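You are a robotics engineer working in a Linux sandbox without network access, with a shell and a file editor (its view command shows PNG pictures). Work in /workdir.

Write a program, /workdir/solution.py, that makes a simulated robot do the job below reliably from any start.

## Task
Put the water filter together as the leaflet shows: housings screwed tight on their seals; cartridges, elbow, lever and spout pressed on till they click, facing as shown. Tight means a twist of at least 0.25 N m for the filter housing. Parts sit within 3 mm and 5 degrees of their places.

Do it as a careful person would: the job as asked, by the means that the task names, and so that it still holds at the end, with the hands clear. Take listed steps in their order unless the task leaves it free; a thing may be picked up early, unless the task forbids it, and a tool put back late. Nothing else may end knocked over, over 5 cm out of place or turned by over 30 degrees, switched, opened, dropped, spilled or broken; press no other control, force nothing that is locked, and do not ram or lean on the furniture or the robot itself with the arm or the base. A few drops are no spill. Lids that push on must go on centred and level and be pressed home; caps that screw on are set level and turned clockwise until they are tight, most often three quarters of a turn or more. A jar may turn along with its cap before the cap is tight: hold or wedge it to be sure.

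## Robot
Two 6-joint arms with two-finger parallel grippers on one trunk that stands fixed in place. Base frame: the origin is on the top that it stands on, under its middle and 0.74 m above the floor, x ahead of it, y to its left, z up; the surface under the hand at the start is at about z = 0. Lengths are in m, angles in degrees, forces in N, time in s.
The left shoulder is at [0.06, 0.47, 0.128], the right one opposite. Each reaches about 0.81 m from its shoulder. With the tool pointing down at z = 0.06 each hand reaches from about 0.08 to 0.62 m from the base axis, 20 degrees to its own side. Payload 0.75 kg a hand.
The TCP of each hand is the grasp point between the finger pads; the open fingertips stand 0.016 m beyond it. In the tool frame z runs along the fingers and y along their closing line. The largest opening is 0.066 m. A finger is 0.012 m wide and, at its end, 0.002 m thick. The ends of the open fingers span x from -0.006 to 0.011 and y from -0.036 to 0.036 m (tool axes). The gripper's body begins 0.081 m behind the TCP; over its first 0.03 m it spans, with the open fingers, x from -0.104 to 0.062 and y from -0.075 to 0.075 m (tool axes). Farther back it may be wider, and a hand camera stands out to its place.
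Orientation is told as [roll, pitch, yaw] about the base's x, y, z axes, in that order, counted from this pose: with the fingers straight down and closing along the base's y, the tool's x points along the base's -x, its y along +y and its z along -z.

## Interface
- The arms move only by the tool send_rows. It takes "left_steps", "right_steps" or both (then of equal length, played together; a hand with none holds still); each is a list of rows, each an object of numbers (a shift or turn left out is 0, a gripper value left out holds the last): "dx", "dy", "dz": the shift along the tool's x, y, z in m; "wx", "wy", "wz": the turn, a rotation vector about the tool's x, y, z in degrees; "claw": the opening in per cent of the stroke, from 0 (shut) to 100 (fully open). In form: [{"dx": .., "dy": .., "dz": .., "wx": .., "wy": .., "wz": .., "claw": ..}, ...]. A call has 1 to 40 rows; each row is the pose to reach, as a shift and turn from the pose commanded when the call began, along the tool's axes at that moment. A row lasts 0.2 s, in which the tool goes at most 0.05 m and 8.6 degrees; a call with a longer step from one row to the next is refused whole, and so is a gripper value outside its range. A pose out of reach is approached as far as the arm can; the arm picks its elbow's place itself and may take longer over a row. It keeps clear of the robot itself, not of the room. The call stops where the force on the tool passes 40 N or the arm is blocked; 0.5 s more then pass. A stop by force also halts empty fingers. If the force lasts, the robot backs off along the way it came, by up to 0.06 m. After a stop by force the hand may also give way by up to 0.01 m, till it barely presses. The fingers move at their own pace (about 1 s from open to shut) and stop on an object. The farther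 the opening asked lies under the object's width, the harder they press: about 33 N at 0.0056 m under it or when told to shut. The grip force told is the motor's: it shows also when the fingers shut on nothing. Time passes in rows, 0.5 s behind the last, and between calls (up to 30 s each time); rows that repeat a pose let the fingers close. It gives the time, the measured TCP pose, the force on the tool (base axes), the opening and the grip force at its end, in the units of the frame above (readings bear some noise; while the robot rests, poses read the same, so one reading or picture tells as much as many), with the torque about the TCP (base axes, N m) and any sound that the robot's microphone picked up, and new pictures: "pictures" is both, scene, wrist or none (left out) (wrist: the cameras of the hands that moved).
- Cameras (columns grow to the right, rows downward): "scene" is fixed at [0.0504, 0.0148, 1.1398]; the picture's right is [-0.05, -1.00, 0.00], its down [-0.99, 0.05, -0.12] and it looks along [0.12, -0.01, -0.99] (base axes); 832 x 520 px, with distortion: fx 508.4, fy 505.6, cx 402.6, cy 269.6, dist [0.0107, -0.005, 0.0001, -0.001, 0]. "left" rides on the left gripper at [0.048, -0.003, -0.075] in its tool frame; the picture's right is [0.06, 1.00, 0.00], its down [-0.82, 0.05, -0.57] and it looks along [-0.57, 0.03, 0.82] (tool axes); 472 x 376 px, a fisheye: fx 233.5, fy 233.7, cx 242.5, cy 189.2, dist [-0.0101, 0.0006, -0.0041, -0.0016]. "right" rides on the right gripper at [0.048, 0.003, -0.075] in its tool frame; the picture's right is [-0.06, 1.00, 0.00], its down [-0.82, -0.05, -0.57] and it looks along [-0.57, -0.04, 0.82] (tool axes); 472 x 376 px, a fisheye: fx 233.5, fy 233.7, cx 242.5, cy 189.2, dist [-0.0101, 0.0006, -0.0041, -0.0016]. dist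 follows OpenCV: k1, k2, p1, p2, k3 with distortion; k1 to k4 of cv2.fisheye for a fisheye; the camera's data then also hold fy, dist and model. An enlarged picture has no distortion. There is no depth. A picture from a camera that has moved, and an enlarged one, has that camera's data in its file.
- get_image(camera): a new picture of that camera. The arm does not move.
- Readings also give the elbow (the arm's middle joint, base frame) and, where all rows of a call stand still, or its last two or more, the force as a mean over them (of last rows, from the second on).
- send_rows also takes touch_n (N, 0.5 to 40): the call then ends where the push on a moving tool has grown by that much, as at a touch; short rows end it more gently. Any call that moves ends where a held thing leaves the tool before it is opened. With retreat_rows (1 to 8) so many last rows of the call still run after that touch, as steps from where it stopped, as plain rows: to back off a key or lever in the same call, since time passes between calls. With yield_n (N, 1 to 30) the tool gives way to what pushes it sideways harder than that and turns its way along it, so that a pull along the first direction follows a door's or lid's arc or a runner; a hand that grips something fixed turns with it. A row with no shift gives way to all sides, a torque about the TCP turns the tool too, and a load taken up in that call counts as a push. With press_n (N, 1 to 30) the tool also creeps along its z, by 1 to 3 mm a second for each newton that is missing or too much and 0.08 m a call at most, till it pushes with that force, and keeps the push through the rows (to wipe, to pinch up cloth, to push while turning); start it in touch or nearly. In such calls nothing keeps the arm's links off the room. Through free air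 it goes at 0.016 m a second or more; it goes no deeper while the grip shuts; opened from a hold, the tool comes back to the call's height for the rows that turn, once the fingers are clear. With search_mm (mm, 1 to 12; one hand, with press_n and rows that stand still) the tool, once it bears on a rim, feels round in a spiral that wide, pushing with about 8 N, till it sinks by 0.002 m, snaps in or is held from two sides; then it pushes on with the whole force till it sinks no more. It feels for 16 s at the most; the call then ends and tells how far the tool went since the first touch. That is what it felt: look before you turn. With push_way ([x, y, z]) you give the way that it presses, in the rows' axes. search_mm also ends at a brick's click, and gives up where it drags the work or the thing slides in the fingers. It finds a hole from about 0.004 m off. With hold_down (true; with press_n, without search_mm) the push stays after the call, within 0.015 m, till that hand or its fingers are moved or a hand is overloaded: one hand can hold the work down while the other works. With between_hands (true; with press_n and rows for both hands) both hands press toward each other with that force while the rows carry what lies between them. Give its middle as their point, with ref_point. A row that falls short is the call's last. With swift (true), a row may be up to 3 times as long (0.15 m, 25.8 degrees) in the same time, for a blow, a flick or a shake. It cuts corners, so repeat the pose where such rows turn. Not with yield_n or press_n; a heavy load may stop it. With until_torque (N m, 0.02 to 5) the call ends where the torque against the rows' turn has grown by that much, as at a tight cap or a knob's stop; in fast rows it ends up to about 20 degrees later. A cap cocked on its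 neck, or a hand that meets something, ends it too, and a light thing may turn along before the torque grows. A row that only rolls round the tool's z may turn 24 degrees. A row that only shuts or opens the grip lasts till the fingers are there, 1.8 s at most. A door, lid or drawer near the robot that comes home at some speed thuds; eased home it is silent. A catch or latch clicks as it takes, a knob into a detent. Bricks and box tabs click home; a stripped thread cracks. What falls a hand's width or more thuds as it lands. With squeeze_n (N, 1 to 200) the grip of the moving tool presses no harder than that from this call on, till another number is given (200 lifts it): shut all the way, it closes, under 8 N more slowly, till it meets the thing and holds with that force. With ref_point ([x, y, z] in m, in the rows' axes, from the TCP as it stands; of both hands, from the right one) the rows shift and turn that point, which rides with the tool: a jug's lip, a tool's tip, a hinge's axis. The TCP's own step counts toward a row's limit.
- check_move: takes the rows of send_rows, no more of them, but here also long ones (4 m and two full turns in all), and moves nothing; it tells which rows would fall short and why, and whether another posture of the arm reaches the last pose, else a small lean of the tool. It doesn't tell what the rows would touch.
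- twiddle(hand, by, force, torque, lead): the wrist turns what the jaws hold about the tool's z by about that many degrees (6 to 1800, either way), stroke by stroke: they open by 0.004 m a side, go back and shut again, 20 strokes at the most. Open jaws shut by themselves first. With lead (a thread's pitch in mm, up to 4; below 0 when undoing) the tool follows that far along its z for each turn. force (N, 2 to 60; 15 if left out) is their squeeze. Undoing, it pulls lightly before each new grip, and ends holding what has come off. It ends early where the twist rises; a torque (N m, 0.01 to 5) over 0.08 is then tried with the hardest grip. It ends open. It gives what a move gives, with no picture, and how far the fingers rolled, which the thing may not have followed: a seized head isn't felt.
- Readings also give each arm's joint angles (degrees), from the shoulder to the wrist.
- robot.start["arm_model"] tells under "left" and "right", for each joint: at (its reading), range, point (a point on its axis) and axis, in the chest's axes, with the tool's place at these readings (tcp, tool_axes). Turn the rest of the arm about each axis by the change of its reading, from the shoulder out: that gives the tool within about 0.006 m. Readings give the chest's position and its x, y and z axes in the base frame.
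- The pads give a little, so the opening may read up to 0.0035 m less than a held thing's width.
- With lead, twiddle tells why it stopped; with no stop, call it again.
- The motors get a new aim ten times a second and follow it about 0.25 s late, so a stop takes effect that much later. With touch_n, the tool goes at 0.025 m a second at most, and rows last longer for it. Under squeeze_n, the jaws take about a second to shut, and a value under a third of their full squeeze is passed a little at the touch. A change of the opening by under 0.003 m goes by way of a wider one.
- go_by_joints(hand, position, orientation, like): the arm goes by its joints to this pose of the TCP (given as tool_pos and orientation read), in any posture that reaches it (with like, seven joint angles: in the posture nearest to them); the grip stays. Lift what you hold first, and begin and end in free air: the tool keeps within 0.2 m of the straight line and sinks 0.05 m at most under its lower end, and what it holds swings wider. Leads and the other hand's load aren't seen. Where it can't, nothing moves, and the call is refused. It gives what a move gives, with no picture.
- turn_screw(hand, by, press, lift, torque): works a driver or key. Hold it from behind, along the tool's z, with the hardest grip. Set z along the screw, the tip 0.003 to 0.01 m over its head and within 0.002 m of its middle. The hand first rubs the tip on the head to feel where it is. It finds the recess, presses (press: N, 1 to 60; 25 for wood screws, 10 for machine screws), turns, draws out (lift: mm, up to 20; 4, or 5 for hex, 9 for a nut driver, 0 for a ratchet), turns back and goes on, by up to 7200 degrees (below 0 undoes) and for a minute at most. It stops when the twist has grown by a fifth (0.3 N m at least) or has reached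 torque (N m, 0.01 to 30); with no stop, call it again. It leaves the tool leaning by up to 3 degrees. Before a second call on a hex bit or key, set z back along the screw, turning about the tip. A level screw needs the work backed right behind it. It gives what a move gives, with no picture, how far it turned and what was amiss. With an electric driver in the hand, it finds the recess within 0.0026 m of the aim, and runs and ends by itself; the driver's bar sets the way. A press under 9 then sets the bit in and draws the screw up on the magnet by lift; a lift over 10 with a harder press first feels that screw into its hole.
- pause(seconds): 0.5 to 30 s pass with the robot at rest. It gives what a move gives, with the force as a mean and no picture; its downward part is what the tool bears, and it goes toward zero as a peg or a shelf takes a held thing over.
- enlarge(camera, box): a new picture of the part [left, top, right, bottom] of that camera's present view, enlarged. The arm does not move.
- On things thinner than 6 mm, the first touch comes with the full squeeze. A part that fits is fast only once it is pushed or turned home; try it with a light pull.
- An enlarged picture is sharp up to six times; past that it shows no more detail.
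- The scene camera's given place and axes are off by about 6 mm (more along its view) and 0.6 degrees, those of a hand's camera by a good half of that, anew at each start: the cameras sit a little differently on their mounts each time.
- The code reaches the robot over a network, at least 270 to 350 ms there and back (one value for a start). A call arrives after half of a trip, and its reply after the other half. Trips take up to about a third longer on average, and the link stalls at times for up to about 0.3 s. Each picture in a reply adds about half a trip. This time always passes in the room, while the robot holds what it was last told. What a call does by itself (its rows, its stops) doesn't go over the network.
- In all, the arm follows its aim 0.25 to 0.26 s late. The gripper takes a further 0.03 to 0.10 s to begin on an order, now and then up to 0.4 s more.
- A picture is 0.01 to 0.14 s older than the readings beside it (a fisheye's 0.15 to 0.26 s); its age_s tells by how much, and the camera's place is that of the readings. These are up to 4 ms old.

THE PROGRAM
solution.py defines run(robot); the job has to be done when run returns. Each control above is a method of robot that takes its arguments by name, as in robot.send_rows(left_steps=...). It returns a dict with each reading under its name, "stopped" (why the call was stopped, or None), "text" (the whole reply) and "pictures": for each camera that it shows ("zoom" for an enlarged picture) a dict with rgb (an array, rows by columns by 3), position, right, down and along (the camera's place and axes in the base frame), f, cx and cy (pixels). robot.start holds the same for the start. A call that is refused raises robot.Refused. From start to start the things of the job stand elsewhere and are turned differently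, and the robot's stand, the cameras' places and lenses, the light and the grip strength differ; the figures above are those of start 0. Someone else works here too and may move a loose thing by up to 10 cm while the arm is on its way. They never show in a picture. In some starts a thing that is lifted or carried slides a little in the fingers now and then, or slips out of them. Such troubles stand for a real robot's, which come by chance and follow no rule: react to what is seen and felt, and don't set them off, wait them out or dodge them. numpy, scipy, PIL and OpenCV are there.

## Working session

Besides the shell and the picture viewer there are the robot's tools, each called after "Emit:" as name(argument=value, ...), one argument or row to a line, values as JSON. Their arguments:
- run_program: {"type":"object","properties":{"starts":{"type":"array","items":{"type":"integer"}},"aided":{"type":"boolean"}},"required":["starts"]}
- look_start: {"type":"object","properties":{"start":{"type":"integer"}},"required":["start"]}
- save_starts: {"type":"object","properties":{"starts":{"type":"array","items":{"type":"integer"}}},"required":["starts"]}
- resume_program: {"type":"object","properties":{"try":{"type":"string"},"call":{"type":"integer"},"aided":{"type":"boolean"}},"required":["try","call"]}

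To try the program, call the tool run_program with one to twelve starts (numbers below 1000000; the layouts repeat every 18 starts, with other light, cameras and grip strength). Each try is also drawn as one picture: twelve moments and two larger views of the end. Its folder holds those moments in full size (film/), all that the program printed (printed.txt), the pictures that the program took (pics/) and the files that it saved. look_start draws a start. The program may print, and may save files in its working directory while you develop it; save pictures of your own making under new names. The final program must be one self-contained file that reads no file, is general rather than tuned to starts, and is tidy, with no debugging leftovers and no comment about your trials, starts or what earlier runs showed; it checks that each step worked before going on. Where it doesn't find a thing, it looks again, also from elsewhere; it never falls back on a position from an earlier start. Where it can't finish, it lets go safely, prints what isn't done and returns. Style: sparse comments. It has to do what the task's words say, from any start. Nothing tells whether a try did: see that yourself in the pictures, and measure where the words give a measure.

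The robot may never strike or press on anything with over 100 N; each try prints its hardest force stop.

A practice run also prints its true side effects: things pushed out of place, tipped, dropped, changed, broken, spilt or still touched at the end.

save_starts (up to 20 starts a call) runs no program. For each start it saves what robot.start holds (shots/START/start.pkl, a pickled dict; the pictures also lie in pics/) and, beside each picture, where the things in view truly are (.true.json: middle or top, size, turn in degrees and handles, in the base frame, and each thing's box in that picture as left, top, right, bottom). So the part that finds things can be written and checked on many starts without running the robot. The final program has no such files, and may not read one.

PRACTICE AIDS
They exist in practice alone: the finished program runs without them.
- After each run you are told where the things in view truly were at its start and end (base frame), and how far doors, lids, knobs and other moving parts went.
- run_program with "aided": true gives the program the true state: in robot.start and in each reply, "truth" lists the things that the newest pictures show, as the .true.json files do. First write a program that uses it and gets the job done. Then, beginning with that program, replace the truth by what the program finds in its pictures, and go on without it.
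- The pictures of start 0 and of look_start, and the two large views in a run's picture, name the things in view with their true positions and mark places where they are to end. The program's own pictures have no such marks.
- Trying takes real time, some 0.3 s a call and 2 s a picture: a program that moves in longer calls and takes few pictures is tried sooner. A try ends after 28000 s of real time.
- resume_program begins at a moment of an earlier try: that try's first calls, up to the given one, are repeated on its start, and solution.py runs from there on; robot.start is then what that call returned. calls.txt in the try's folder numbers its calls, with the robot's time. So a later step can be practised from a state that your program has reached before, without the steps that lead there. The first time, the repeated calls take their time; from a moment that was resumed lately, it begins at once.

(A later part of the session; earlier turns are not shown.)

```bash
cd /workdir && cat src/calib.py src/arm.py src/grasp.py
```

```text
# ---- Calibration

class Reading:
    """What the motors of one arm tell."""

    def __init__(self, side, reply):
        self.side, self.width = side, reply[side + '_gripper_width']
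        R = Rotation.from_euler('xyz', reply[side + '_orientation'], degrees=True).as_matrix()
        self.T = pose(R @ DOWN, reply[side + '_tool_pos'])
        q = np.radians(np.delete(reply[side + '_joint angles'], 2)) * ([-1, 1, 1, -1, 1, -1] if side == 'left' else 1)
        J, miss = jacobian(side, q, self.T[:3, 3]), gap(self.T, tool_at(side, q), self.T[:3, 3])
        weight = np.linalg.inv(spread(0.00005, 0.03))
        self.q = q + np.linalg.solve(J.T @ weight @ J + np.eye(6) / 0.002 ** 2, J.T @ weight @ miss)


class Calibration:
    """A Kalman filter over the joints' zeros, the cameras' mounts and the place of the filter's base."""

    JOINTS = {'left': slice(0, 6), 'right': slice(6, 12)}
    MOUNTS = {'left': slice(12, 18), 'right': slice(18, 24)}
    BASE = slice(24, 27)

    def __init__(self):
        joints, mount = np.radians([1, 0.8, 0.8, 3, 2, 3]), np.r_[[0.003] * 3, np.radians([0.35] * 3)]
        self.x, self.P = np.zeros(27), np.diag(np.r_[joints, joints, mount, mount, 1, 1, 1] ** 2)

    def zeros(self, side):
        return self.x[self.JOINTS[side]]

    def tool(self, reading, x=None):
        return tool_at(reading.side, reading.q + (self.x if x is None else x)[self.JOINTS[reading.side]])

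    def camera(self, view, x=None):
        x = self.x if x is None else x
        mounted = inv(view.reading.T) @ view.told
        return self.tool(view.reading, x) @ nudged(mounted, x[self.MOUNTS[view.side]], mounted[:3, 3])

    def base(self, x=None):
        px, py, yaw = (self.x if x is None else x)[self.BASE]
        return pose(spin(2, yaw), (px, py, 0))

    def put_base(self, T):
        self.x[self.BASE] = T[0, 3], T[1, 3], np.radians(heading(T[:, 0]))
        self.P[self.BASE], self.P[:, self.BASE] = 0, 0
        self.loosen_base(0.03, 6)

    def loosen_base(self, shift, turn):
        self.P[self.BASE, self.BASE] += np.diag([shift, shift, np.radians(turn)]) ** 2

    def expect(self, view, where, model, x):
        """How a thing at where(x) should appear in a view: its pose, and that pose's change with x."""
        seen = [view.T @ inv(self.camera(view, y)) @ where(y) for y in x + np.vstack([0 * x, 1e-5 * np.eye(len(x))])]
        about = apply(seen[0], model.middle)
        return seen[0], np.stack([gap(T, seen[0], about) for T in seen[1:]], 1) * 1e5

    def learn(self, views, where, model, scatter, others=()):
        """Fits a thing that should be at where(x) in views from one place, and learns from a good fit."""
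        expected, J = self.expect(views[0], where, model, self.x)
        S = J @ self.P @ J.T + scatter
        fit = Fit(views, model, expected, S, others)
        miss, fit.good = fit.miss, fit.score > 0.6 and fit.count > 40 and fit.surprise < 40
        if fit.good:
            x = self.x + self.P @ J.T @ np.linalg.solve(S, miss)
            if np.abs(x - self.x).max() > 0.005:
                expected, J = self.expect(views[0], where, model, x)
                S = J @ self.P @ J.T + scatter
                miss = gap(fit.T, expected, apply(expected, model.middle)) + J @ (x - self.x)
            K = self.P @ J.T @ np.linalg.inv(S)
            self.x, self.P = self.x + K @ miss, self.P - K @ (S - fit.doubt) @ K.T
            fit.in_camera = inv(views[0].T) @ fit.T
            for view in views:
                view.T = self.camera(view)
        return fit


# ---- Moving an arm

class Trouble(Exception):
    """A step did not go as it should."""


def hand_balls(width):
    """Spheres (x, y, z, radius) that hold the gripper, in the tool's frame."""
    balls = [(x, y, -97, 24) for x in (-11, 11) for y in (-63, -32, 0, 32, 63)] + [(54, 0, -82, 24)]
    balls += [(0, 0, z, 38) for z in (-130, -165, -200)] + [(x, 0, -134, 38) for x in (-50, -82)]
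    for s in (-1, 1):
        balls += [(x, s * (500 * width + 16), z, 15) for x in (-11, 4, 20) for z in (-46, -66)]
        for z in (14.5, 11, 6, 0, -8, -18, -29):
            t = (16 - z) / 46
            r = max(1.5, 0.6 + 8.4 * t)
            balls += [(x, s * (500 * width + 0.7 + 10.5 * t), z, r)
                      for x in np.linspace(-2 - 13.7 * t + 0.7 * r, 8.4 + 9.8 * t - 0.7 * r, 3)]
    return np.array(balls) / 1000


def skin_balls(model, T):
    """Small spheres all over a model."""
    p = np.vstack([s.a + t * (s.b - s.a) for s in model.solids for t in np.linspace(0, 1, 12)])
    p = p[np.unique(np.floor(p / (0.25 * model.radius)), axis=0, return_index=True)[1]]
    return np.c_[apply(T, p), np.full(len(p), 0.002)]


ARM_BALLS = {1: np.array([(0.2 * z, 0, z, 0.05) for z in (0.18, 0.24, 0.3)]),
             2: np.array([(0, 0, z, 0.038) for z in np.arange(0.05, 0.27, 0.045)])}


def clearance(side, q, balls, scene, cap=0.03):
    """The least distance, up to cap, from the arm at each posture to the scene."""
    frames, parts = chain(side, q.reshape(-1, 6)), {**ARM_BALLS, 5: balls}
    centres = np.concatenate([b[:, :3] @ np.swapaxes(frames[k][:, :3, :3], 1, 2) + frames[k][:, None, :3, 3]
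                              for k, b in parts.items()], 1)
    radii = np.tile(np.concatenate([b[:, 3] for b in parts.values()]), len(centres))
    free = distances(centres.reshape(-1, 3), scene, radii + cap) - radii
    return free.reshape(centres.shape[:2]).min(1).reshape(q.shape[:-1])


def between(a, b):
    return np.linspace(a, b, int(np.abs((b - a) * [1, 1, 1, 0.4, 0.5, 0.3]).sum() / 0.035) + 2)


def route(side, start, goal, balls, scene):
    """Joint angles along a short way with room to spare, found on a lazily checked roadmap."""
    rng, ends = np.random.default_rng(0), tool_at(side, np.array([start, goal]))
    least = np.minimum(clearance(side, np.array([start, goal]), balls, scene) - 0.003, 0.006)
    for count in (30, 160):
        mixed = start + rng.uniform(0, 1, (count, 1)) * (goal - start)
        T = pose(p=rng.uniform([-0.15, -0.12, 0], [0.08, 0.12, 0.22], (count, 3))) @ tool_at(side, mixed)
        lifts = [posture_near(side, pose(p=h * (Z + inward * unit(SHOULDER[side] - E[:3, 3]))) @ E, q)
                 for q, E in zip((start, goal), ends) for h in (0.04, 0.09, 0.16) for inward in (0, 0.7)]
        tucked = mixed[::3] * [1, 0, 0, 1, 1, 1] + rng.uniform([0, -0.7, 1, 0, 0, 0], [0, 0, 1.6, 0, 0, 0], mixed[::3].shape)
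        nodes = np.vstack([lifts, posture_near(side, T, mixed), tucked])
        nodes = nodes[np.isfinite(strain(nodes))]
        nodes = np.vstack([start, goal, nodes[clearance(side, nodes, balls, scene) > 0.015]])
        cost = np.linalg.norm((nodes[:, None] - nodes) * [1, 1, 1, 0.5, 0.6, 0.4], axis=2) + 0.08
        checked = np.zeros(cost.shape, bool)
        for _ in range(4 * count):
            total, before = dijkstra(cost, indices=1, return_predecessors=True)
            if total[0] > 100:
                break
            order = [0]
            while order[-1] != 1:
                order.append(before[order[-1]])
            legs = list(zip(order, order[1:]))
            if all(checked[leg] for leg in legs):
                return np.vstack([between(nodes[i], nodes[j]) for i, j in legs])
            for i, j in legs:
                if not checked[i, j]:
                    way = between(nodes[i], nodes[j])
                    free = clearance(side, way, balls, scene)
                    need = min(least[0] if 0 in (i, j) else 1, least[1] if 1 in (i, j) else 1, 0.006)
                    beyond = np.isinf(strain(way))
                    blocked = free.min() < need or beyond.any() and not beyond[[0, -1]].any()
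                    cost[i, j] = cost[j, i] = cost[i, j] + 0.5 * np.sum(ramp(free, 0.03, 0) ** 2) + 1000 * blocked
                    checked[i, j] = checked[j, i] = True
    raise Trouble('the %s arm has no free way' % side)


STIFFNESS = np.array([165, 230, 300, 59, 130, 17])


class Arm:
    """Moves one arm in true coordinates, allowing for its joints' zeros, sag and friction."""

    def __init__(self, world, side):
        self.world, self.side = world, side
        self.held = self.grip = self.row = None
        self.aim, self.loaded = self.reading.q, False

    @property
    def reading(self):
        return self.world.readings[self.side]

    @property
    def q(self):
        return self.reading.q + self.world.calibration.zeros(self.side)

    @property
    def T(self):
        return tool_at(self.side, self.q)

    @property
    def rubbing(self):
        """Where each joint stands within its dead band, from -1 to 1."""
        sag, friction = self.sag_and_friction(self.q)
        return np.clip((self.aim - self.reading.q - sag) / friction, -1, 1)

    @property
    def pinch(self):
        """The pinched point in the held part's frame."""
        return GRASPS[self.held.kind].point[self.row]

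    def balls(self):
        hand = hand_balls(self.reading.width)
        return np.vstack([hand, skin_balls(self.held.model, self.grip)]) if self.held else hand

    def body(self):
        frames = chain(self.side, self.q)
        return [(hand_model(round(self.reading.width, 4)), frames[5]), (FOREARM, frames[2]), (UPPER_ARM, frames[1])]

    def sag_and_friction(self, q):
        reach = np.linalg.norm((chain(self.side, q)[4][..., :3, 3] - SHOULDER[self.side])[..., :2], axis=-1)[..., None]
        return (np.radians([0.02, 0.05, -0.3, 0, 0, 0] + reach * [0, -2.9, 0, 0, 0, 0]),
                np.radians([0.12, 0.52, 0.3, 0.06, 0.17, 0.2] + reach * [0, 1.1, 0, 0, 0, 0]))

    def send(self, rows, **options):
        reply = self.world.call('send_rows', **{self.side + '_steps': rows}, **options)
        if reply['stopped']:
            self.aim, self.loaded = self.reading.q, False
        for arm in self.world.arms.values():
            gone = arm is self and 'left the tool' in str(reply['stopped'])
            if arm.held and (gone or arm.reading.width < GRASPS[arm.held.kind].width[arm.row] - 0.007):
                thing, arm.held = arm.held, None
                if thing.seat is None:
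                    self.world.things.remove(thing)
                self.world.spot = arm.T[:3, 3]
                raise Trouble('the %s slipped out of the fingers' % thing.kind)
        if reply['stopped'] and not ('until_torque' in options and 'torque' in reply['stopped']):
            raise Trouble('the %s arm was %s' % (self.side, reply['stopped']))
        return reply

    def give(self, q, force):
        """How far the joints yield when the tool presses down with a force."""
        return -force * jacobian(self.side, q, tool_at(self.side, q)[:3, 3])[2] / STIFFNESS if force else np.zeros(6)

    def follow(self, path, speed=1.0, push=0.0, **options):
        """Moves through joint angles, pressing down with a force."""
        if np.isnan(path).any():
            raise Trouble('out of the %s arm\'s reach' % self.side)
        sag, friction = self.sag_and_friction(np.vstack([self.q, path]))
        if not self.loaded:
            slack = friction[0] + np.radians(0.3)
            self.aim = self.reading.q + np.clip(self.aim - self.reading.q, sag[0] - slack, sag[0] + slack)
        rubbing, aims = self.rubbing, [self.aim]
        for q, step, droop, drag in zip(path, np.diff(np.vstack([self.q, path]), axis=0), sag[1:], friction[1:]):
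            give = self.give(q, push)
            rubbing = np.where(np.abs(step) > 3e-4, np.sign(step), rubbing)
            rubbing = np.where((np.abs(give) > 0.05 * drag) & (np.abs(step) < 0.004), np.sign(give), rubbing)
            aims.append(q - self.world.calibration.zeros(self.side) + droop + drag * rubbing + give)
        self.loaded = push > 0
        return self.drive(np.vstack([between(a, b) for a, b in zip(aims, aims[1:])]), speed, **options)

    def drive(self, aims, speed, **options):
        T = tool_at(self.side, aims)
        D = inv(T[:-1]) @ T[1:]
        effort = np.max([np.linalg.norm(D[:, :3, 3], axis=1) / 0.035, np.linalg.norm(rotvec(D[:, :3, :3]), axis=1) / 0.125,
                         np.abs(np.diff(aims, axis=0)).max(1) / 0.16], 0) / speed
        done = np.r_[0, np.cumsum(effort + 1e-9)]
        parts = np.linspace(0, done[-1], int(done[-1] / 36) + 2)
        for begin, end in zip(parts, parts[1:]):
            count = int(end - begin + min(3, 2 + end - begin))
            pace = np.minimum(3, np.minimum(np.arange(count) + 1, count - np.arange(count)))
            at = begin + (end - begin) * np.r_[0, np.cumsum(pace), pace.sum()] / pace.sum()
            q = np.stack([np.interp(at, done, joint) for joint in aims.T], 1)
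            T, self.aim = tool_at(self.side, q), q[-1]
            rows = [dict(zip(('dx', 'dy', 'dz', 'wx', 'wy', 'wz'), np.r_[D[:3, 3], np.degrees(rotvec(D[:3, :3]))].tolist()))
                    for D in inv(T[0]) @ T[1:]]
            reply = self.send(rows, **options)
            if reply['stopped']:
                break
        return reply

    def slide(self, T, speed=0.5, push=0.0):
        self.follow(straight(self.side, self.q, T)[1:], speed, push)

    def swing(self, start, pivot, angles, sink=0.0, **options):
        """Turns a tool pose about an upright axis from one angle to another, going down by sink for each degree."""
        path = [self.q]
        for a in np.linspace(*angles, int(abs(angles[1] - angles[0]) / 4) + 2)[1:]:
            path.append(posture_near(self.side, nudged(start, np.r_[0, 0, a * sink, 0, 0, np.radians(a)], pivot), path[-1]))
        return self.follow(np.array(path[1:]), **options)

    def travel(self, q):
        self.follow(route(self.side, self.q, q, self.balls(), self.world.obstacles(self)), 0.7 if self.held else 1.0)

    def trim(self, T, about=None, within=0.0009, tries=4):
        """Corrects the last millimetres with the joints that follow best; tells what is left."""
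        about = T[:3, 3] if about is None else about
        weight = np.array([1, 1, 0.5, 0.04, 0.04, 0.04])
        for left in range(tries, -1, -1):
            miss = weight * gap(self.T, T, about)
            if np.linalg.norm(miss) < within or not left:
                return np.linalg.norm(miss)
            J = weight[:, None] * jacobian(self.side, self.q, about)
            step = -np.linalg.solve(J.T @ J + 1e-5 * np.eye(6), J.T @ miss)
            stiff = np.where(step * self.rubbing < 0, [0.02, 0.25, 0.06, 0.01, 0.015, 0.005], 0.005)
            step = -np.linalg.solve(J.T @ J + np.diag(stiff ** 2), J.T @ miss)
            sag, friction = self.sag_and_friction(self.q)
            step += friction * (np.sign(step) - self.rubbing) * ramp(np.abs(step), 0.2 * friction, 0.6 * friction)
            self.drive(np.array([self.aim, self.aim + 0.85 * step]), 0.5)

    def claw(self, width):
        self.send([{'claw': float(np.clip(100 * width / STROKE, 0, 100))}])


# ---- Grasps

class Grasps:
    """Tool poses in a part's frame. Those in one row differ only by a turn that the part's shape hides.

    A set is: the pinched point, how far ahead of the TCP it lies, the width there (all in mm),
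    the hand's azimuths and leans about that point, and a cost."""

    def __init__(self, kind, *sets):
        self.kind, rows = kind, []
        for point, depth, width, azimuths, leans, cost in sets:
            for lean in leans:
                G = pose(rz(np.array(azimuths)) @ ry(-lean) @ DOWN, np.array(point) / 1000) @ pose(p=(-0.0025, 0, -depth / 1000))
                rows += [(g, np.array(point) / 1000, width / 1000, cost) for g in ([G] if kind in ROUND else G[:, None])]
        self.G, self.point, self.width, self.cost = (np.array(column) for column in zip(*rows))
        self.opening = np.minimum(self.width + 0.022, STROKE)


def both_ways(*leans):
    return sorted({*leans, *(-lean for lean in leans)})


ROUND = ('seal', 'sediment', 'carbon', 'housing')
AROUND, LEANS = range(0, 360, 15), (-90, -75, -60, -45, -30, -15, 0, 12, 24, 36, 48, 60, 75, 90)
CARTRIDGE = ((0, 0, 82), 4, 38, AROUND, LEANS, 0), ((0, 0, 58), 0, 38, AROUND, both_ways(45, 60, 75, 90), 0.2)
GRASPS = {grasps.kind: grasps for grasps in (
    Grasps('seal', ((0, 0, 1.75), 11.5, 59, AROUND, (-32, -20, 0, 12, 24, 36), 0), ((0, 0, 1.75), 14.6, 59, AROUND, [0], 1),
           ((0, 0, 1.75), 15.6, 59, AROUND, [12], 1.5)),
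    Grasps('elbow', ((-9, 0, 32), 12, 34, (90, 270), both_ways(0, 20, 30, 38, 45, 52, 60, 70, 80, 90, 105, 120), 0.1),
           ((-1, 0, 31), 9, 16, (0, 180), both_ways(0, 15, 30, 45), 0)),
    Grasps('lever', ((0, 0, 14), 8, 22, [a for a in AROUND if abs(a % 180 - 90) < 50], LEANS[3:-3], 0),
           ((0, -14.5, 15), 10, 51, (90, 270), both_ways(0, 30, 45, 60, 120, 135, 150), 1.5)),
    Grasps('sediment', *CARTRIDGE),
    Grasps('carbon', *CARTRIDGE),
    Grasps('housing', ((0, 0, 139), 10.5, 39.4, AROUND, LEANS[2:-2], 0),
           ((0, 0, 102), 0, 56, AROUND, both_ways(45, 60, 75, 90), 0.5)),
    Grasps('spout', ((0, 0, 112), 6, 10, AROUND, LEANS, 0.2),
           ((0, 0, 75), 6, 10, AROUND, both_ways(45, 60, 75, 90), 0), ((0, 0, 75), 12, 10, (90, 270), both_ways(45, 60), 1)),
)}
STAND_OFF = 0.075


def grasp_costs(side, T, grasps, rise, scene):
    """For a part at T: each grasp's cost, and its postures (at the part, risen, half risen, backed off, half so)."""
    at = T @ grasps.G
    q = postures(side, np.stack([at, raised(at, rise), raised(at, rise / 2), backed(at, STAND_OFF), backed(at, STAND_OFF / 2)], -3))
    swing = np.abs(q - q[..., :1, :]).max((-1, -2))
    cost = strain(q).max(-1) + 2 * ramp(np.abs(q[..., 4]).min(-1), 0.5, 0) ** 2 + ramp(swing, 0.5, 1.2) ** 2
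    cost += 0.5 * (angle_between(at[..., :3, 2], -Z) / 60) ** 2 + 0.15 * (at[..., 2, 0] < -0.1)
    cost = np.where((swing < 1.2) & (at[..., 2, 2] < 0.05) & (np.abs(at[..., 2, 1]) < 0.33), cost, np.inf)
    cost, q = cost.min(0), np.where((cost[1] < cost[0])[..., None, None], q[1], q[0])
    for opening in set(grasps.opening):
        balls, part = hand_balls(opening), [(MODELS[grasps.kind], T)]
        tips = balls[:, 3] < 0.004
        for stops, spheres, things, wanted in (([0], balls[~tips], scene, 0.015), ([0], balls[tips], scene, 0.002),
                                               ([1, 2, 3, 4], balls, scene, 0.015), ([0, 4], balls, part, 0.002)):
            left = np.isfinite(cost) & (grasps.opening == opening)[:, None]
            if left.any():
                free = clearance(side, q[left][:, stops], spheres, things, wanted).min(1)
                cost[left] += np.where(free > 0, 1.5 * ramp(free, wanted, 0) ** 2, np.inf)
    return cost, q
```

```bash
cd /workdir && cat src/world.py src/plan.py
```

```text
# ---- The world as the robot knows it

PARKED = {'left': np.radians([-12, -42, 100, 0, 75, 0]), 'right': np.radians([12, -42, 100, 0, 75, 0])}
CLUTTER = 0.175
HAND_CAMERA = np.array([0.048, 0, -0.075])


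class Thing:
    """Something on the table. A part on the filter's base has a seat: its pose in the base's frame."""

    def __init__(self, kind, T):
        self.kind, self.model, self.T, self.seat = kind, MODELS[kind], T, None
        self.doubt, self.unsure = spread(0.003, 3), False

    @property
    def middle(self):
        return apply(self.T, self.model.middle)

    @property
    def corners(self):
        return apply(self.T, self.model.corners)

    def refine(self, view, others, scatter, starts=5):
        """Fits the thing in a view, whose own error is scatter, and takes over a good fit."""
        S, rng = self.doubt + scatter, np.random.default_rng(0)
        fit = Fit([view], self.model, self.T, S, others)
        for _ in range(starts - 1):
            if fit.score < 0.85 and fit.count:
                start = nudged(self.T, 1.3 * np.linalg.cholesky(S) @ rng.normal(size=6), self.middle)
                fit = max(fit, Fit([view], self.model, self.T, S, others, start), key=lambda f: f.score - f.surprise / 200)
        fit.good = fit.score > 0.6 and fit.count > 20 and fit.surprise < 30
        if fit.good:
            K = self.doubt @ np.linalg.inv(S)
            self.T, self.doubt = nudged(self.T, K @ fit.miss, self.middle), self.doubt - K @ (S - fit.doubt) @ K.T
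        return fit


class World:
    def __init__(self, robot):
        self.robot, self.calibration = robot, Calibration()
        self.readings = {side: Reading(side, robot.start) for side in SHOULDER}
        self.arms = {side: Arm(self, side) for side in SHOULDER}
        self.things, self.gains, self.sounds, self.rng = [], {}, [], np.random.default_rng(0)
        self.spoilt = {(side, kind): np.zeros(len(GRASPS[kind].G)) for side in SHOULDER for kind in GRASPS}
        self.spot, self.walls, self.refuted, self.begun = 0.3 * X, (0.6, 0.58), [], False
        self.enclose(CLUTTER)

    def enclose(self, clutter):
        """Builds table and walls; things that are not yet found may stand up to the height clutter."""
        back, left = 1000 * np.array(self.walls)
        self.room = Model(block([-600, -1200, -300], [1200, 1200, 0]), block([60, -1200, -300], [1200, 1200, 1000 * clutter]),
                          block([back, -1200, 0], [1300, 1200, 1200]), block([-600, left, 0], [1200, 1300, 1200]))

    def call(self, name, **arguments):
        try:
            reply = getattr(self.robot, name)(**arguments)
        except self.robot.Refused as refusal:
            raise Trouble('a call was refused: %s' % refusal)
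        for side in SHOULDER:
            if side + '_tool_pos' in reply:
                self.readings[side] = Reading(side, reply)
        self.sounds += re.findall('snap|click|pop|crack|thud', str(reply.get('heard', '')))
        return reply

    def other(self, arm):
        return next(other for other in self.arms.values() if other is not arm)

    def all(self, kind):
        return [thing for thing in self.things if thing.kind == kind]

    def scenery(self, *without):
        base = self.calibration.base()
        for thing in self.things:
            if thing.kind == 'base' or thing.seat is not None:
                thing.T = base if thing.seat is None else base @ thing.seat
        for arm in self.arms.values():
            if arm.held:
                arm.held.T = arm.T @ arm.grip
        return [(thing.model, thing.T) for thing in self.things if thing not in without]

    def fixed(self, *without):
        return [(self.room, pose()), (ROBOT_STAND, pose()), *self.scenery(*without)]

    def obstacles(self, arm, *without):
        return self.fixed(arm.held, *without) + self.other(arm).body()

    def parked(self, arm):
        return np.abs(arm.q - PARKED[arm.side]).max() < 0.15

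    def park(self, arm):
        if not self.parked(arm):
            arm.travel(PARKED[arm.side])

    def view(self, picture, side, scale=1.0):
        view = View(picture, self.gains[side], self.readings[side], scale)
        view.T = self.calibration.camera(view)
        for arm in self.arms.values():
            view.blockers += arm.body()[:1] if arm.side == side else arm.body()
        return view

    def look(self, side):
        picture, = self.call('get_image', camera=side)['pictures'].values()
        self.gains[side] = balance(picture['rgb'], self.gains.get(side))
        return self.view(picture, side)

    def zoom(self, view, points, margin=12):
        """An enlarged picture of some points, no finer than the models are."""
        uv, size = view.project(points), np.array(view.rgb.shape[1::-1])
        lo, hi = np.clip(uv.min(0) - margin, 0, size - 40), np.clip(uv.max(0) + margin, 40, size)
        short = np.maximum(0, size / 6 - (hi - lo)) / 2
        box = np.r_[np.maximum(lo - short, 0), np.minimum(hi + short, size)].astype(int).tolist()
        picture = self.call('enlarge', camera=view.side, box=box)['pictures']['zoom']
        pixel = np.linalg.norm(np.mean(points, 0) - view.T[:3, 3]) / picture['f']
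        return self.view(picture, view.side, min(1.0, pixel / 0.0002))

    def vantage(self, arm, points, distance, lean, without=(), dislike=None):
        """A posture from which a hand's camera sees most of the points, with room around the arm; None if there is none."""
        count, uniform = 2000, self.rng.uniform
        R = rz(uniform(0, 360, count)) @ ry(uniform(*lean, count)) @ DOWN @ rz(uniform(0, 360, count)) @ ry(16)
        eyes = np.mean(points, 0) - uniform(*distance, (count, 1)) * (R @ ry(-16) @ Z)
        tools = pose(R, eyes - R @ HAND_CAMERA)
        q = postures(arm.side, tools)[0]
        cost = strain(q) + 9 * (q[:, 4] < 0.25) + 0.25 * np.linalg.norm((q - arm.q) * [1, 1, 1, 0.7, 0.7, 0.5], axis=1)
        cost += dislike(q, eyes) if dislike else 0
        order = np.argsort(np.nan_to_num(cost, nan=np.inf))[:600]
        order = order[cost[order] < 9]
        if len(order):
            order = order[clearance(arm.side, q[order], arm.balls(), self.obstacles(arm), 0.04) > 0.035][:60]
        scene = self.scenery(*without) + self.other(arm).body() + [(ROBOT_STAND, pose())]
        for k in order:
            depth = cast([*scene, (arm.body()[0][0], tools[k])], eyes[k], unit(points - eyes[k]))[0]
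            cost[k] += 4 * np.mean(depth < np.linalg.norm(points - eyes[k], axis=1) - 0.004)
        return q[order[np.argmin(cost[order])]] if len(order) else None

    def go_to_see(self, arm, *what, **how):
        q = self.vantage(arm, *what, **how)
        if q is None:
            raise Trouble('the %s hand has no place to look from' % arm.side)
        arm.travel(q)

    def sight_base(self, views):
        base, = self.all('base')
        return self.calibration.learn(views, self.calibration.base, base.model, spread(0.0005, 0.2), self.scenery(base))

    def sight_fingers(self, view):
        blockers, view.blockers = view.blockers, []
        fit = self.calibration.learn([view], lambda x: self.calibration.tool(view.reading, x),
                                     hand_model(round(view.reading.width, 4)), spread(0.0007, 0.2))
        view.blockers = blockers
        return fit

    def calibrate(self, arm):
        """Learns an arm's errors from steep, near looks at the base from different sides."""
        been = []

        def dislike(q, eyes):
            folded = np.linalg.norm(chain(arm.side, q)[4][:, :2, 3] - SHOULDER[arm.side][:2], axis=1) < 0.2
            return 9 * folded + sum(2 * ramp(np.linalg.norm(q - old, axis=1), 2, 0) for old in been)

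        for _ in range(8):
            self.go_to_see(arm, apply(self.calibration.base(), BASE_MARKS), (0.26, 0.36), (0, 40), dislike=dislike)
            view = self.look(arm.side)
            fit = self.sight_base([view])
            if fit.good:
                been.append(arm.q)
                fingers = len(been) in (1, 3) and self.sight_fingers(view)
                note('cal', arm.side, round(fit.score, 2), fit.count, fingers and fingers.good, dg(self.calibration.zeros(arm.side)))  #dev
            if len(been) == 4:
                return
        raise Trouble('the %s hand\'s camera does not find the base' % arm.side)


# ---- Planning

class Stop:
    """A pose where a part may be taken or left, with the cost and the postures of each grasp there."""

    def __init__(self, world, thing, T, rise=0.04, penalty=0.0, wary=True):
        self.T, self.penalty, self.cost, self.q, grasps = T, penalty, {}, {}, GRASPS[thing.kind]
        for side in SHOULDER:
            self.cost[side], self.q[side] = grasp_costs(side, T, grasps, rise, world.fixed(thing))
            self.cost[side] += (grasps.cost / 2 + wary * world.spoilt[side, thing.kind])[:, None]

    def keep_to(self, arm):
        """Leaves only the grasp that an arm has now."""
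        for side in SHOULDER:
            self.cost[side][:], self.q[side][:] = np.inf, arm.q
        self.cost[arm.side][arm.row] = 0


class Move:
    """The best way for one hand to take a part from one stop to another."""

    def __init__(self, thing, start, end):
        self.thing, self.end, self.cost = thing, end, np.inf
        for side in SHOULDER:
            q0, q1 = start.q[side][:, :, None], end.q[side][:, None]
            cost = start.cost[side][:, :, None] + end.cost[side][:, None]
            cost = np.where(np.isfinite(cost), cost + 0.1 * np.linalg.norm((q0 - q1)[..., 0, :], axis=-1), np.inf)
            k, i, j = np.unravel_index(np.argmin(cost), cost.shape)
            if cost[k, i, j] + end.penalty < self.cost:
                self.cost, self.side, self.row = cost[k, i, j] + end.penalty, side, k
                self.pick, self.place = start.q[side][k, i], end.q[side][k, j]


def free_spots(world, thing, count):
    """Poses in which a part can rest on the open table."""
    scene, found = [(ROBOT_STAND, pose()), *world.scenery(thing)], []
    for _ in range(40 * count):
        rests = RESTS[thing.kind]
        T = pose(rz(world.rng.uniform(0, 360)), world.rng.uniform([0.1, -0.38, 0], [0.52, 0.38, 0])) @ rests[world.rng.integers(len(rests))]
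        balls = skin_balls(thing.model, T)[:, :3]
        if distances(balls, scene, np.full(len(balls), 0.03)).min() > 0.022:
            found.append(T)
        if len(found) == count:
            break
    return found


def first_move(world, thing, goals):
    """The first move on the cheapest way to one of the goals, by way of the table if need be."""
    stops = [Stop(world, thing, thing.T), *goals]
    for arm in world.arms.values():
        if arm.held is thing:
            stops[0].keep_to(arm)
    best = min((Move(thing, stops[0], goal) for goal in goals), key=lambda move: move.cost)
    total = best.cost
    for bearable in (4, 8, np.inf, np.inf):
        if total < bearable:
            break
        stops += [Stop(world, thing, T, 0.04, 2 + 2 * (T[2, 2] < thing.T[2, 2] - 0.5), False) for T in free_spots(world, thing, 30)]
        each = np.array([np.concatenate([stop.cost[side].min(1) for side in SHOULDER]) for stop in stops])
        cost = (each[:, None] + each).min(2) + [stop.penalty + 0.3 for stop in stops]
        totals, before = dijkstra(np.where(np.isfinite(cost), cost, 0), indices=0, return_predecessors=True)
        n = 1 + np.argmin(totals[1:1 + len(goals)])
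        total = totals[n]
        if np.isfinite(total):
            while before[n]:
                n = before[n]
            best = Move(thing, stops[0], stops[n])
    return best if np.isfinite(total) else None


class Stroke:
    """The best grasp to turn a seated part with, and how far it goes toward an angle (degrees, about z)."""

    def __init__(self, world, thing, angle):
        self.thing, self.cost = thing, np.inf
        turns = np.linspace(0, angle, int(abs(angle) / 15.01) + 2)
        stops = [Stop(world, thing, thing.T @ pose(rz(a)), 0.004) for a in turns[:1 if thing.kind in ROUND else None]]
        for side in SHOULDER:
            if thing.kind in ROUND:
                cost, q = (np.array([np.roll(x[side], round(-a / 15), 1) for a in turns]) for x in (stops[0].cost, stops[0].q))
            else:
                cost, q = np.array([stop.cost[side] for stop in stops]), np.array([stop.q[side] for stop in stops])
            cost[1:][~(np.abs(np.diff(q[..., 0, :], axis=0)).max(-1) < 0.6)] = np.inf
            cost = np.maximum.accumulate(cost)[1:] + 1.5 * (len(turns) - 1) / np.arange(1, len(turns))[:, None, None]
            n, k, i = np.unravel_index(np.argmin(cost), cost.shape)
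            if cost[n, k, i] < self.cost:
                self.cost, self.side, self.row, self.angle, self.pick = cost[n, k, i], side, k, turns[n + 1], q[0, k, i]
        if np.isinf(self.cost):
            raise Trouble('no hand can turn the %s' % thing.kind)
```

```bash
cd /workdir && cat src/find.py
```

```text
# ---- Finding things

WANTED = {'base': 1, 'leaflet': 1, 'tray': 2, 'housing': 2, 'carbon': 1, 'seal': 2, 'lever': 1, 'sediment': 1, 'spout': 1, 'elbow': 1}
YAWS = {'tray': (0, 90), 'leaflet': (-110, -70)}
LEAST = {kind: 0.55 for kind in WANTED} | {'base': 0.72, 'tray': 0.45, 'spout': 0.48}
HOLDER, CRADLES = pose(rx(2), (0, 0.096, 0.0055)), [(x, -0.075, 0.015) for x in (-0.055, 0.055)]


@lru_cache(None)
def template(kind, direction):
    """Some points, tangents and colours of a model's outline, seen from a direction."""
    model = MODELS[kind]
    p, along, _, inner, outer = silhouette(model, pose(), model.middle + 0.45 * unit(np.array(direction)), 500)
    some = np.flatnonzero(~akin(inner, outer))
    some = some[(np.arange(70) * 0.618 % 1 * len(some)).astype(int)] if len(some) else some
    return p[some], along[some], inner[some]


def widened(image, pixels):
    return cv2.dilate(image, np.ones((2 * int(pixels + 0.5) + 1,) * 2, np.uint8))


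def covered(view, scene):
    """The pixels that the solids of a scene take up."""
    mask = np.zeros(view.rgb.shape[:2], np.uint8)
    for model, T in scene:
        for s in model.solids:
            p = apply(T, np.linspace(s.a, s.b, 9).reshape(-1, 3))
            p = p[angle_between(p - view.T[:3, 3], view.T[:3, 2]) < 75]
            if len(p):
                cv2.fillConvexPoly(mask, cv2.convexHull(np.int32(view.project(p))), 1)
    return mask > 0


def edge_maps(view):
    """The strength of a view's edges in eight directions, without those of the robot."""
    tone = np.stack(tones(cv2.GaussianBlur(view.image, (0, 0), 0.8)), -1) * np.float32([0.4, 0.55, 0.55])
    gx, gy = cv2.Sobel(tone, -1, 1, 0), cv2.Sobel(tone, -1, 0, 1)
    xx, yy, xy = (gx * gx).sum(-1), (gy * gy).sum(-1), (gx * gy).sum(-1)
    robot = widened(np.float32(covered(view, view.blockers)), 3)
    strength = (xx + yy) / (xx + yy + 0.12 ** 2) * (1 - 0.7 * robot)
    return np.float32([strength * np.maximum(0, ((yy - xx) * np.cos(a) - 2 * xy * np.sin(a)) / (xx + yy + 1e-9)) ** 2
                       for a in np.arange(8) * np.pi / 4])


def matches(view, maps, kind, rest, region, solid):
    """Scores and poses of the best matches of a thing's outline, all over a region of the table and all round."""
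    model, eye, size = MODELS[kind], view.T[:3, 3], np.array(view.rgb.shape[1::-1])
    rest = pose(p=apply(rest, model.middle) * [-1, -1, 0]) @ rest
    middle, extent = apply(rest, model.middle), np.linalg.norm(apply(rest, model.corners)[:, :2], axis=1).max()
    slack = 0.0015 + 0.05 * extent
    grid = np.mgrid[region[0][0]:region[1][0]:1.2 * slack, region[0][1]:region[1][1]:1.2 * slack, 0:1].reshape(3, -1).T
    grid = grid[view.shows(view.project(grid + middle), 0)]
    if not len(grid):
        return []
    scale = view.f / np.median(np.linalg.norm(grid + middle - eye, axis=1))
    colours = sorted({s.colour for s in model.solids} - {None, 'white top'})
    tints = np.array([widened(np.float32(0.1 + 0.9 * looks(c, view.image)), slack * scale) for c in colours])
    near = np.array([(widened(m, slack * scale) + widened(m, 0.4 * slack * scale)) / 2 for m in maps])
    promise = widened(near.max(0) * tints.max(0), np.median(model.half) * scale)
    grid = grid[promise[tuple(view.project(grid + middle).astype(int).T[::-1])] > 0.5]
    if kind in GRASPS:
        to = grid + middle - eye
        grid = grid[cast([*solid, *view.blockers], eye, unit(to))[0] > np.linalg.norm(to, axis=1)]
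    yaws = [0] if kind in ROUND and rest[2, 2] > 0.9 else np.arange(*YAWS.get(kind, (0, 360)), np.degrees(2 * slack / extent))
    cells, found = np.floor(grid / 0.1) @ [100, 1, 0], []
    for cell in np.unique(cells):
        spots = grid[cells == cell]
        centre = spots.mean(0)
        for yaw in yaws:
            T = pose(rz(yaw), centre) @ rest
            p, along, inner = template(kind, tuple(np.round(5 * unit(apply(inv(T), eye) - model.middle))))
            p, left = apply(T, p), spots
            uv, J = view.project(p), view.slopes(p)
            way = np.round(heading(np.einsum('nij,nj->in', J, along @ T[:3, :3].T)) / 22.5).astype(int) % 8
            tint = np.searchsorted(colours, inner)
            for n, keep in ((10, 80), (len(p), 1)) if len(p) else ():
                at = uv[:n] + ((left - centre) @ J[:n].reshape(-1, 3).T).reshape(len(left), n, 2) + 0.5
                u, v = np.clip(at, 0, size - 1).astype(int).transpose(2, 0, 1)
                score = np.where(view.shows(at, 0), near[way[:n], v, u] * tints[tint[:n], v, u], 0.3).mean(1)
                left = left[np.argsort(-score)[:keep]]
            found += [(score.max(), pose(p=left[0] - centre) @ T, eye)] if len(p) else []
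    return found


class Survey:
    """Finds things in a set of views, whose own errors are scatter."""

    def __init__(self, world, views, scatter, region=None):
        self.world, self.views, self.scatter = world, views, scatter
        self.region = ((-0.02, -0.7), world.walls) if region is None else region
        self.edges = [edge_maps(view) for view in views]
        self.explained = []

    def judge(self, thing, starts=1):
        """Fits a thing in the views that show it best; tells how well it matches, or None if none shows it."""
        others = self.world.scenery(thing) + [(ROBOT_STAND, pose())]
        shown = [(len(contour(view, thing.model, thing.T, others)[0]), k) for k, view in enumerate(self.views)
                 if view.shows(view.project(thing.corners)).mean() > 0.4]
        fits = [thing.refine(self.views[k], others, self.scatter, starts) for count, k in sorted(shown)[:-4:-1] if count > 25]
        counts = np.array([fit.count for fit in fits], float)
        return np.average([fit.score * (fit.surprise < 30) for fit in fits], weights=counts ** 2) if counts.sum() > 20 else None

    def guesses(self, kind, rests, wide):
        for thing in set(self.world.things) - set(self.explained):
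            self.explained.append(thing)
            for view, maps in zip(self.views, self.edges):
                outline = np.zeros(maps.shape[1:], np.float32)
                outline[tuple(np.int32(contour(view, thing.model, thing.T)[1] + 0.5).T[::-1])] = 1
                maps *= 1 - 0.7 * widened(outline, 3)
        solid = [(ROBOT_STAND, pose())] + [(t.model, t.T) for t in self.world.things if t.kind not in ('tray', 'rails')]
        return [match for view, maps in zip(self.views, self.edges) if view.fisheye == wide
                for rest in rests for match in matches(view, maps, kind, rest, self.region, solid)]

    def lay(self, thing, eye):
        """Slides a part along the line of sight till it rests on the table, a tray or the base."""
        below = [(t.model, t.T) for t in self.world.things if t.kind in ('tray', 'rails', 'base')]
        for _ in range(2):
            p, above = skin_balls(thing.model, thing.T)[:, :3], thing.middle * [1, 1, 0] + 10 * Z
            ground = np.maximum(10 - cast(below, above, unit(p - above))[0], 0)
            thing.T = pose(p=(eye - thing.middle) / (eye - thing.middle)[2] * (ground - p[:, 2]).max()) @ thing.T
        return np.ptp(ground[p[:, 2] < p[:, 2].min() + 0.01]) > 0.002 and thing.kind != 'seal'

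    def rank(self, kind, guesses, tries=6, near=False):
        """Fits the best few of the guesses that differ; the things come back in the order of their quality."""
        tried = []
        for score, T, eye in sorted(guesses, key=lambda guess: -guess[0]):
            thing, corners = Thing(kind, T), apply(T, MODELS[kind].corners)
            extent = np.linalg.norm((corners - thing.middle)[:, :2], axis=1).max()
            slack = 0.0015 + 0.05 * extent
            if any(np.linalg.norm(other.middle - thing.middle) < 0.9 * extent for other in self.world.all(kind)) or \
                    any(np.abs(old - corners).max() < 4 * slack for old, _ in tried):
                continue
            thing.unsure = kind in GRASPS and (self.lay(thing, eye) or near)
            lift, tilt = (0.003, 12) if thing.unsure else (0.002, 1.5) if kind in GRASPS else (0.0003, 0.05)
            thing.doubt = spread([slack, slack, lift], [tilt, tilt, np.degrees(slack / extent)])
            refuted = sum(k == kind and np.linalg.norm(p - thing.middle) < 0.015 for k, p in self.world.refuted)
            thing.quality = (self.judge(thing, 4 if near else 1) or 0) + (0 if near else 0.3 * (score - 0.8) - 0.15 * refuted)
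            thing.match = score  #dev
            tried.append((corners, thing))
            if len(tried) == tries:
                break
        things = sorted((thing for _, thing in tried), key=lambda thing: -thing.quality)
        note('  rank', kind, ['%.2f/%.2f' % (t.match, t.quality) for t in things[:5]], things and (bool(things[0].unsure), truth_of(things[0])))  #dev
        return things

    def review(self):
        """Forgets the things that are no longer where they were."""
        world = self.world
        for thing in [thing for thing in world.things if thing.kind in WANTED and thing.seat is None]:
            if all(arm.held is not thing for arm in world.arms.values()):
                thing.doubt = spread([0.004, 0.004, 0.001], [1, 1, 3])
                quality = self.judge(thing)
                note('  review', thing.kind, quality and round(quality, 2))  #dev
                if quality is not None and quality < LEAST[thing.kind] - 0.05:
                    world.things.remove(thing)
                elif quality and thing.kind == 'base':
                    world.calibration.loosen_base(0.003, 1)

    def find(self, kind):
        """Adds the missing things of a kind, trying the likelier ways for them to lie first."""
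        world, guesses = self.world, []
        holders = [tray.T @ pose(rz(a)) @ HOLDER for tray in world.all('tray') for a in range(0, 360, 90)]
        stages = [(RESTS[kind], False), (POSES[kind][len(RESTS[kind]):], False)] * (kind in GRASPS) + [(RESTS[kind], True)]
        while len(world.all(kind)) < WANTED[kind]:
            things = self.rank(kind, [(0.8, T, T[:3, 3] + Z) for T in holders], 8) if kind == 'spout' else self.rank(kind, guesses)
            while stages and not (things and things[0].quality > LEAST[kind] + 0.2 * (kind not in ('tray', 'spout'))):
                more = self.guesses(kind, *stages.pop(0))
                things, guesses = sorted(things + self.rank(kind, more), key=lambda thing: -thing.quality), guesses + more
            if not things or things[0].quality < LEAST[kind]:
                return
            things[0].unsure |= things[0].quality < 0.8 or world.begun
            world.things.append(things[0])
            if kind == 'base':
                world.calibration.put_base(things[0].T)
            elif kind == 'seal' and not world.all('rails'):
                self.find_rails(things[0])

    def find_rails(self, seal):
        """The seals come on rails, which lie along one side of a tray."""
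        for T in (tray.T @ pose(rz(a)) for tray in self.world.all('tray') for a in range(0, 360, 90)):
            if np.linalg.norm(apply(T, CRADLES) - seal.middle, axis=1).min() < 0.02:
                self.world.things.append(Thing('rails', T))
                self.lay(seal, seal.middle + Z)
                seal.doubt = spread([0.004, 0.004, 0.001], 1.5)
                return self.judge(seal)


def find_walls(world, views):
    """The walls stand behind the table and at its left, where its wood ends."""
    grid = np.mgrid[0.1:0.9:0.005, -0.6:0.9:0.005, 0:1][..., 0].transpose(1, 2, 0)
    wood = np.zeros(grid.shape[:2], bool)
    for view in views:
        uv = view.project(grid)
        wood |= view.shows(uv) & (looks('wood', cv2.remap(view.image, np.float32(uv), None, cv2.INTER_LINEAR)) > 0.7)
    wood = cv2.morphologyEx(np.uint8(wood), cv2.MORPH_OPEN, np.ones((7, 7), np.uint8))
    world.walls = tuple(grid[..., k][wood.sum(1 - k, keepdims=True) * wood > 25].max(initial=world.walls[k]) for k in (0, 1))
    world.enclose(CLUTTER)


def photograph(world, points, distance, lean, without=(), dislike=None):
    """A wide and an enlarged view of some points, from the nearest free hand that can see them."""
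    for arm in sorted(world.arms.values(), key=lambda arm: np.linalg.norm(SHOULDER[arm.side] - points.mean(0))):
        if not arm.held:
            world.park(world.other(arm))
            q = world.vantage(arm, points, distance, lean, without, dislike)
            if q is not None:
                arm.travel(q)
                wide = world.look(arm.side)
                return [wide, world.zoom(wide, points)]
    return []


def inspect(world, thing):
    """Makes sure of a part, and of how it lies, by near looks from three sides; forgets it if it is not there."""
    views, middle = [], thing.middle
    points = middle + (thing.model.radius + 0.01) * np.vstack([X, Y, -X, -Y, Z, 0 * Z]) * [1, 1, 0.8]

    def dislike(q, eyes):
        return 6 * np.linalg.norm(eyes - middle, axis=1) + \
            sum(3 * ramp(angle_between(eyes - middle, view.T[:3, 3] - middle), 60, 10) for view in views)

    for _ in range(3):
        views += photograph(world, points, (0.12 + 2 * thing.model.radius, 0.42), (15, 55), [thing], dislike)[1:]
    world.things.remove(thing)
    survey = Survey(world, views, spread(0.002, 0.5), (middle[:2] - 0.03, middle[:2] + 0.03))
    found = survey.rank(thing.kind, [(1, thing.T, middle + Z)], near=True) + \
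        survey.rank(thing.kind, survey.guesses(thing.kind, POSES[thing.kind], False), near=True)
    best = max(found, key=lambda thing: thing.quality, default=None)
    for view in views: best and snap('inspect', view, world, best)  #dev
    if best and best.quality > LEAST[thing.kind] + 0.07:
        thing.T, thing.unsure = best.T, False
        world.things.append(thing)
    else:
        world.refuted.append((thing.kind, middle))
    note('  inspect', thing.kind, thing in world.things, truth_of(thing))  #dev
    return thing in world.things


class Sweep:
    """Looks over the table, at the places that have been seen least first."""

    def __init__(self, world, spots):
        self.world, self.views = world, []
        self.grid = np.mgrid[0.015:0.7:0.03, -0.555:0.7:0.03, 0.01:1][..., 0].transpose(1, 2, 0)
        self.need = 1 + sum(6 * (np.linalg.norm(self.grid[..., :2] - spot[:2], axis=2) < 0.16) for spot in spots) + 0 * self.grid[..., 0]

    def unseen(self):
        world, p = self.world, self.grid.reshape(-1, 3)
        solid = [(ROBOT_STAND, pose())] + [(t.model, t.T) for t in world.things if t.kind not in ('tray', 'rails')]
        left = np.all(p[:, :2] < np.subtract(world.walls, 0.02), 1) * (distances(p, solid, np.full(len(p), 0.01)) > 0.005) * 1.0
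        for view in self.views[1::2]:
            to = p - view.T[:3, 3]
            clear = cast([*solid, *view.blockers], view.T[:3, 3], unit(to))[0] > np.linalg.norm(to, axis=1)
            left[clear & view.shows(view.project(p), 0.05 * view.f)] *= 0.05
        return self.need * left.reshape(self.need.shape)

    def look(self, count, enough):
        """Up to count more looks, as long as enough is left unseen."""
        before = len(self.views)
        for _ in range(count):
            unseen = self.unseen()
            worth = cv2.GaussianBlur(unseen, (11, 11), 4, borderType=cv2.BORDER_CONSTANT)
            if worth.max() < enough:
                break
            window = np.linalg.norm(self.grid - self.grid.reshape(-1, 3)[worth.argmax()], axis=2) < 0.2
            points = self.grid[window & (unseen > 0.3 * unseen[window].max())]
            self.views += photograph(self.world, np.vstack([points + 0.04 * way for way in (X, Y, -X, -Y)]), (0.4, 0.52), (0, 35))
            self.need[window] *= 0.6
            if self.world.all('base'):
                find_walls(self.world, self.views[-2:])
            note('  sweep', np.round(points.mean(0)[:2], 2), len(points), round(worth.max(), 3), len(self.views), np.round(self.world.walls, 2))  #dev
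        return self.views[before:]


def find_base(world):
    """Finds the base with an arm whose errors are not known yet."""
    sweep = Sweep(world, [0.3 * X])
    for _ in range(15):
        views = sweep.look(1, 0)
        Survey(world, views, spread(0.02, 3)).find('base')
        if world.all('base'):
            if world.sight_base(views[:1]).good:
                return
            world.things.remove(*world.all('base'))
    raise Trouble('the base is nowhere to be seen')


def take_stock(world, spots=()):
    """Looks at some spots, then over the whole table, till all things are where they are thought to be."""
    world.enclose(CLUTTER)
    sweep = Sweep(world, spots)
    for count, enough in ((3, 0.8) if spots else (11, 0.07), (3, 0), (5, 0), (8, 0), (8, 0)):
        views = sweep.look(count, enough)
        keep_views(world, views)  #dev
        survey = Survey(world, views, spread(0.004, 0.7))
        survey.review()
        for kind in WANTED:
            survey.find(kind)
            for _ in range(2):
                if kind in GRASPS and not all([inspect(world, thing) for thing in world.all(kind) if thing.unsure]):
                    survey.find(kind)
        if all(len(world.all(kind)) == count for kind, count in WANTED.items()):
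            break
    for arm in world.arms.values():
        world.park(arm)
    world.enclose(0)
    if not world.all('base'):
        raise Trouble('the base is nowhere to be seen')
```

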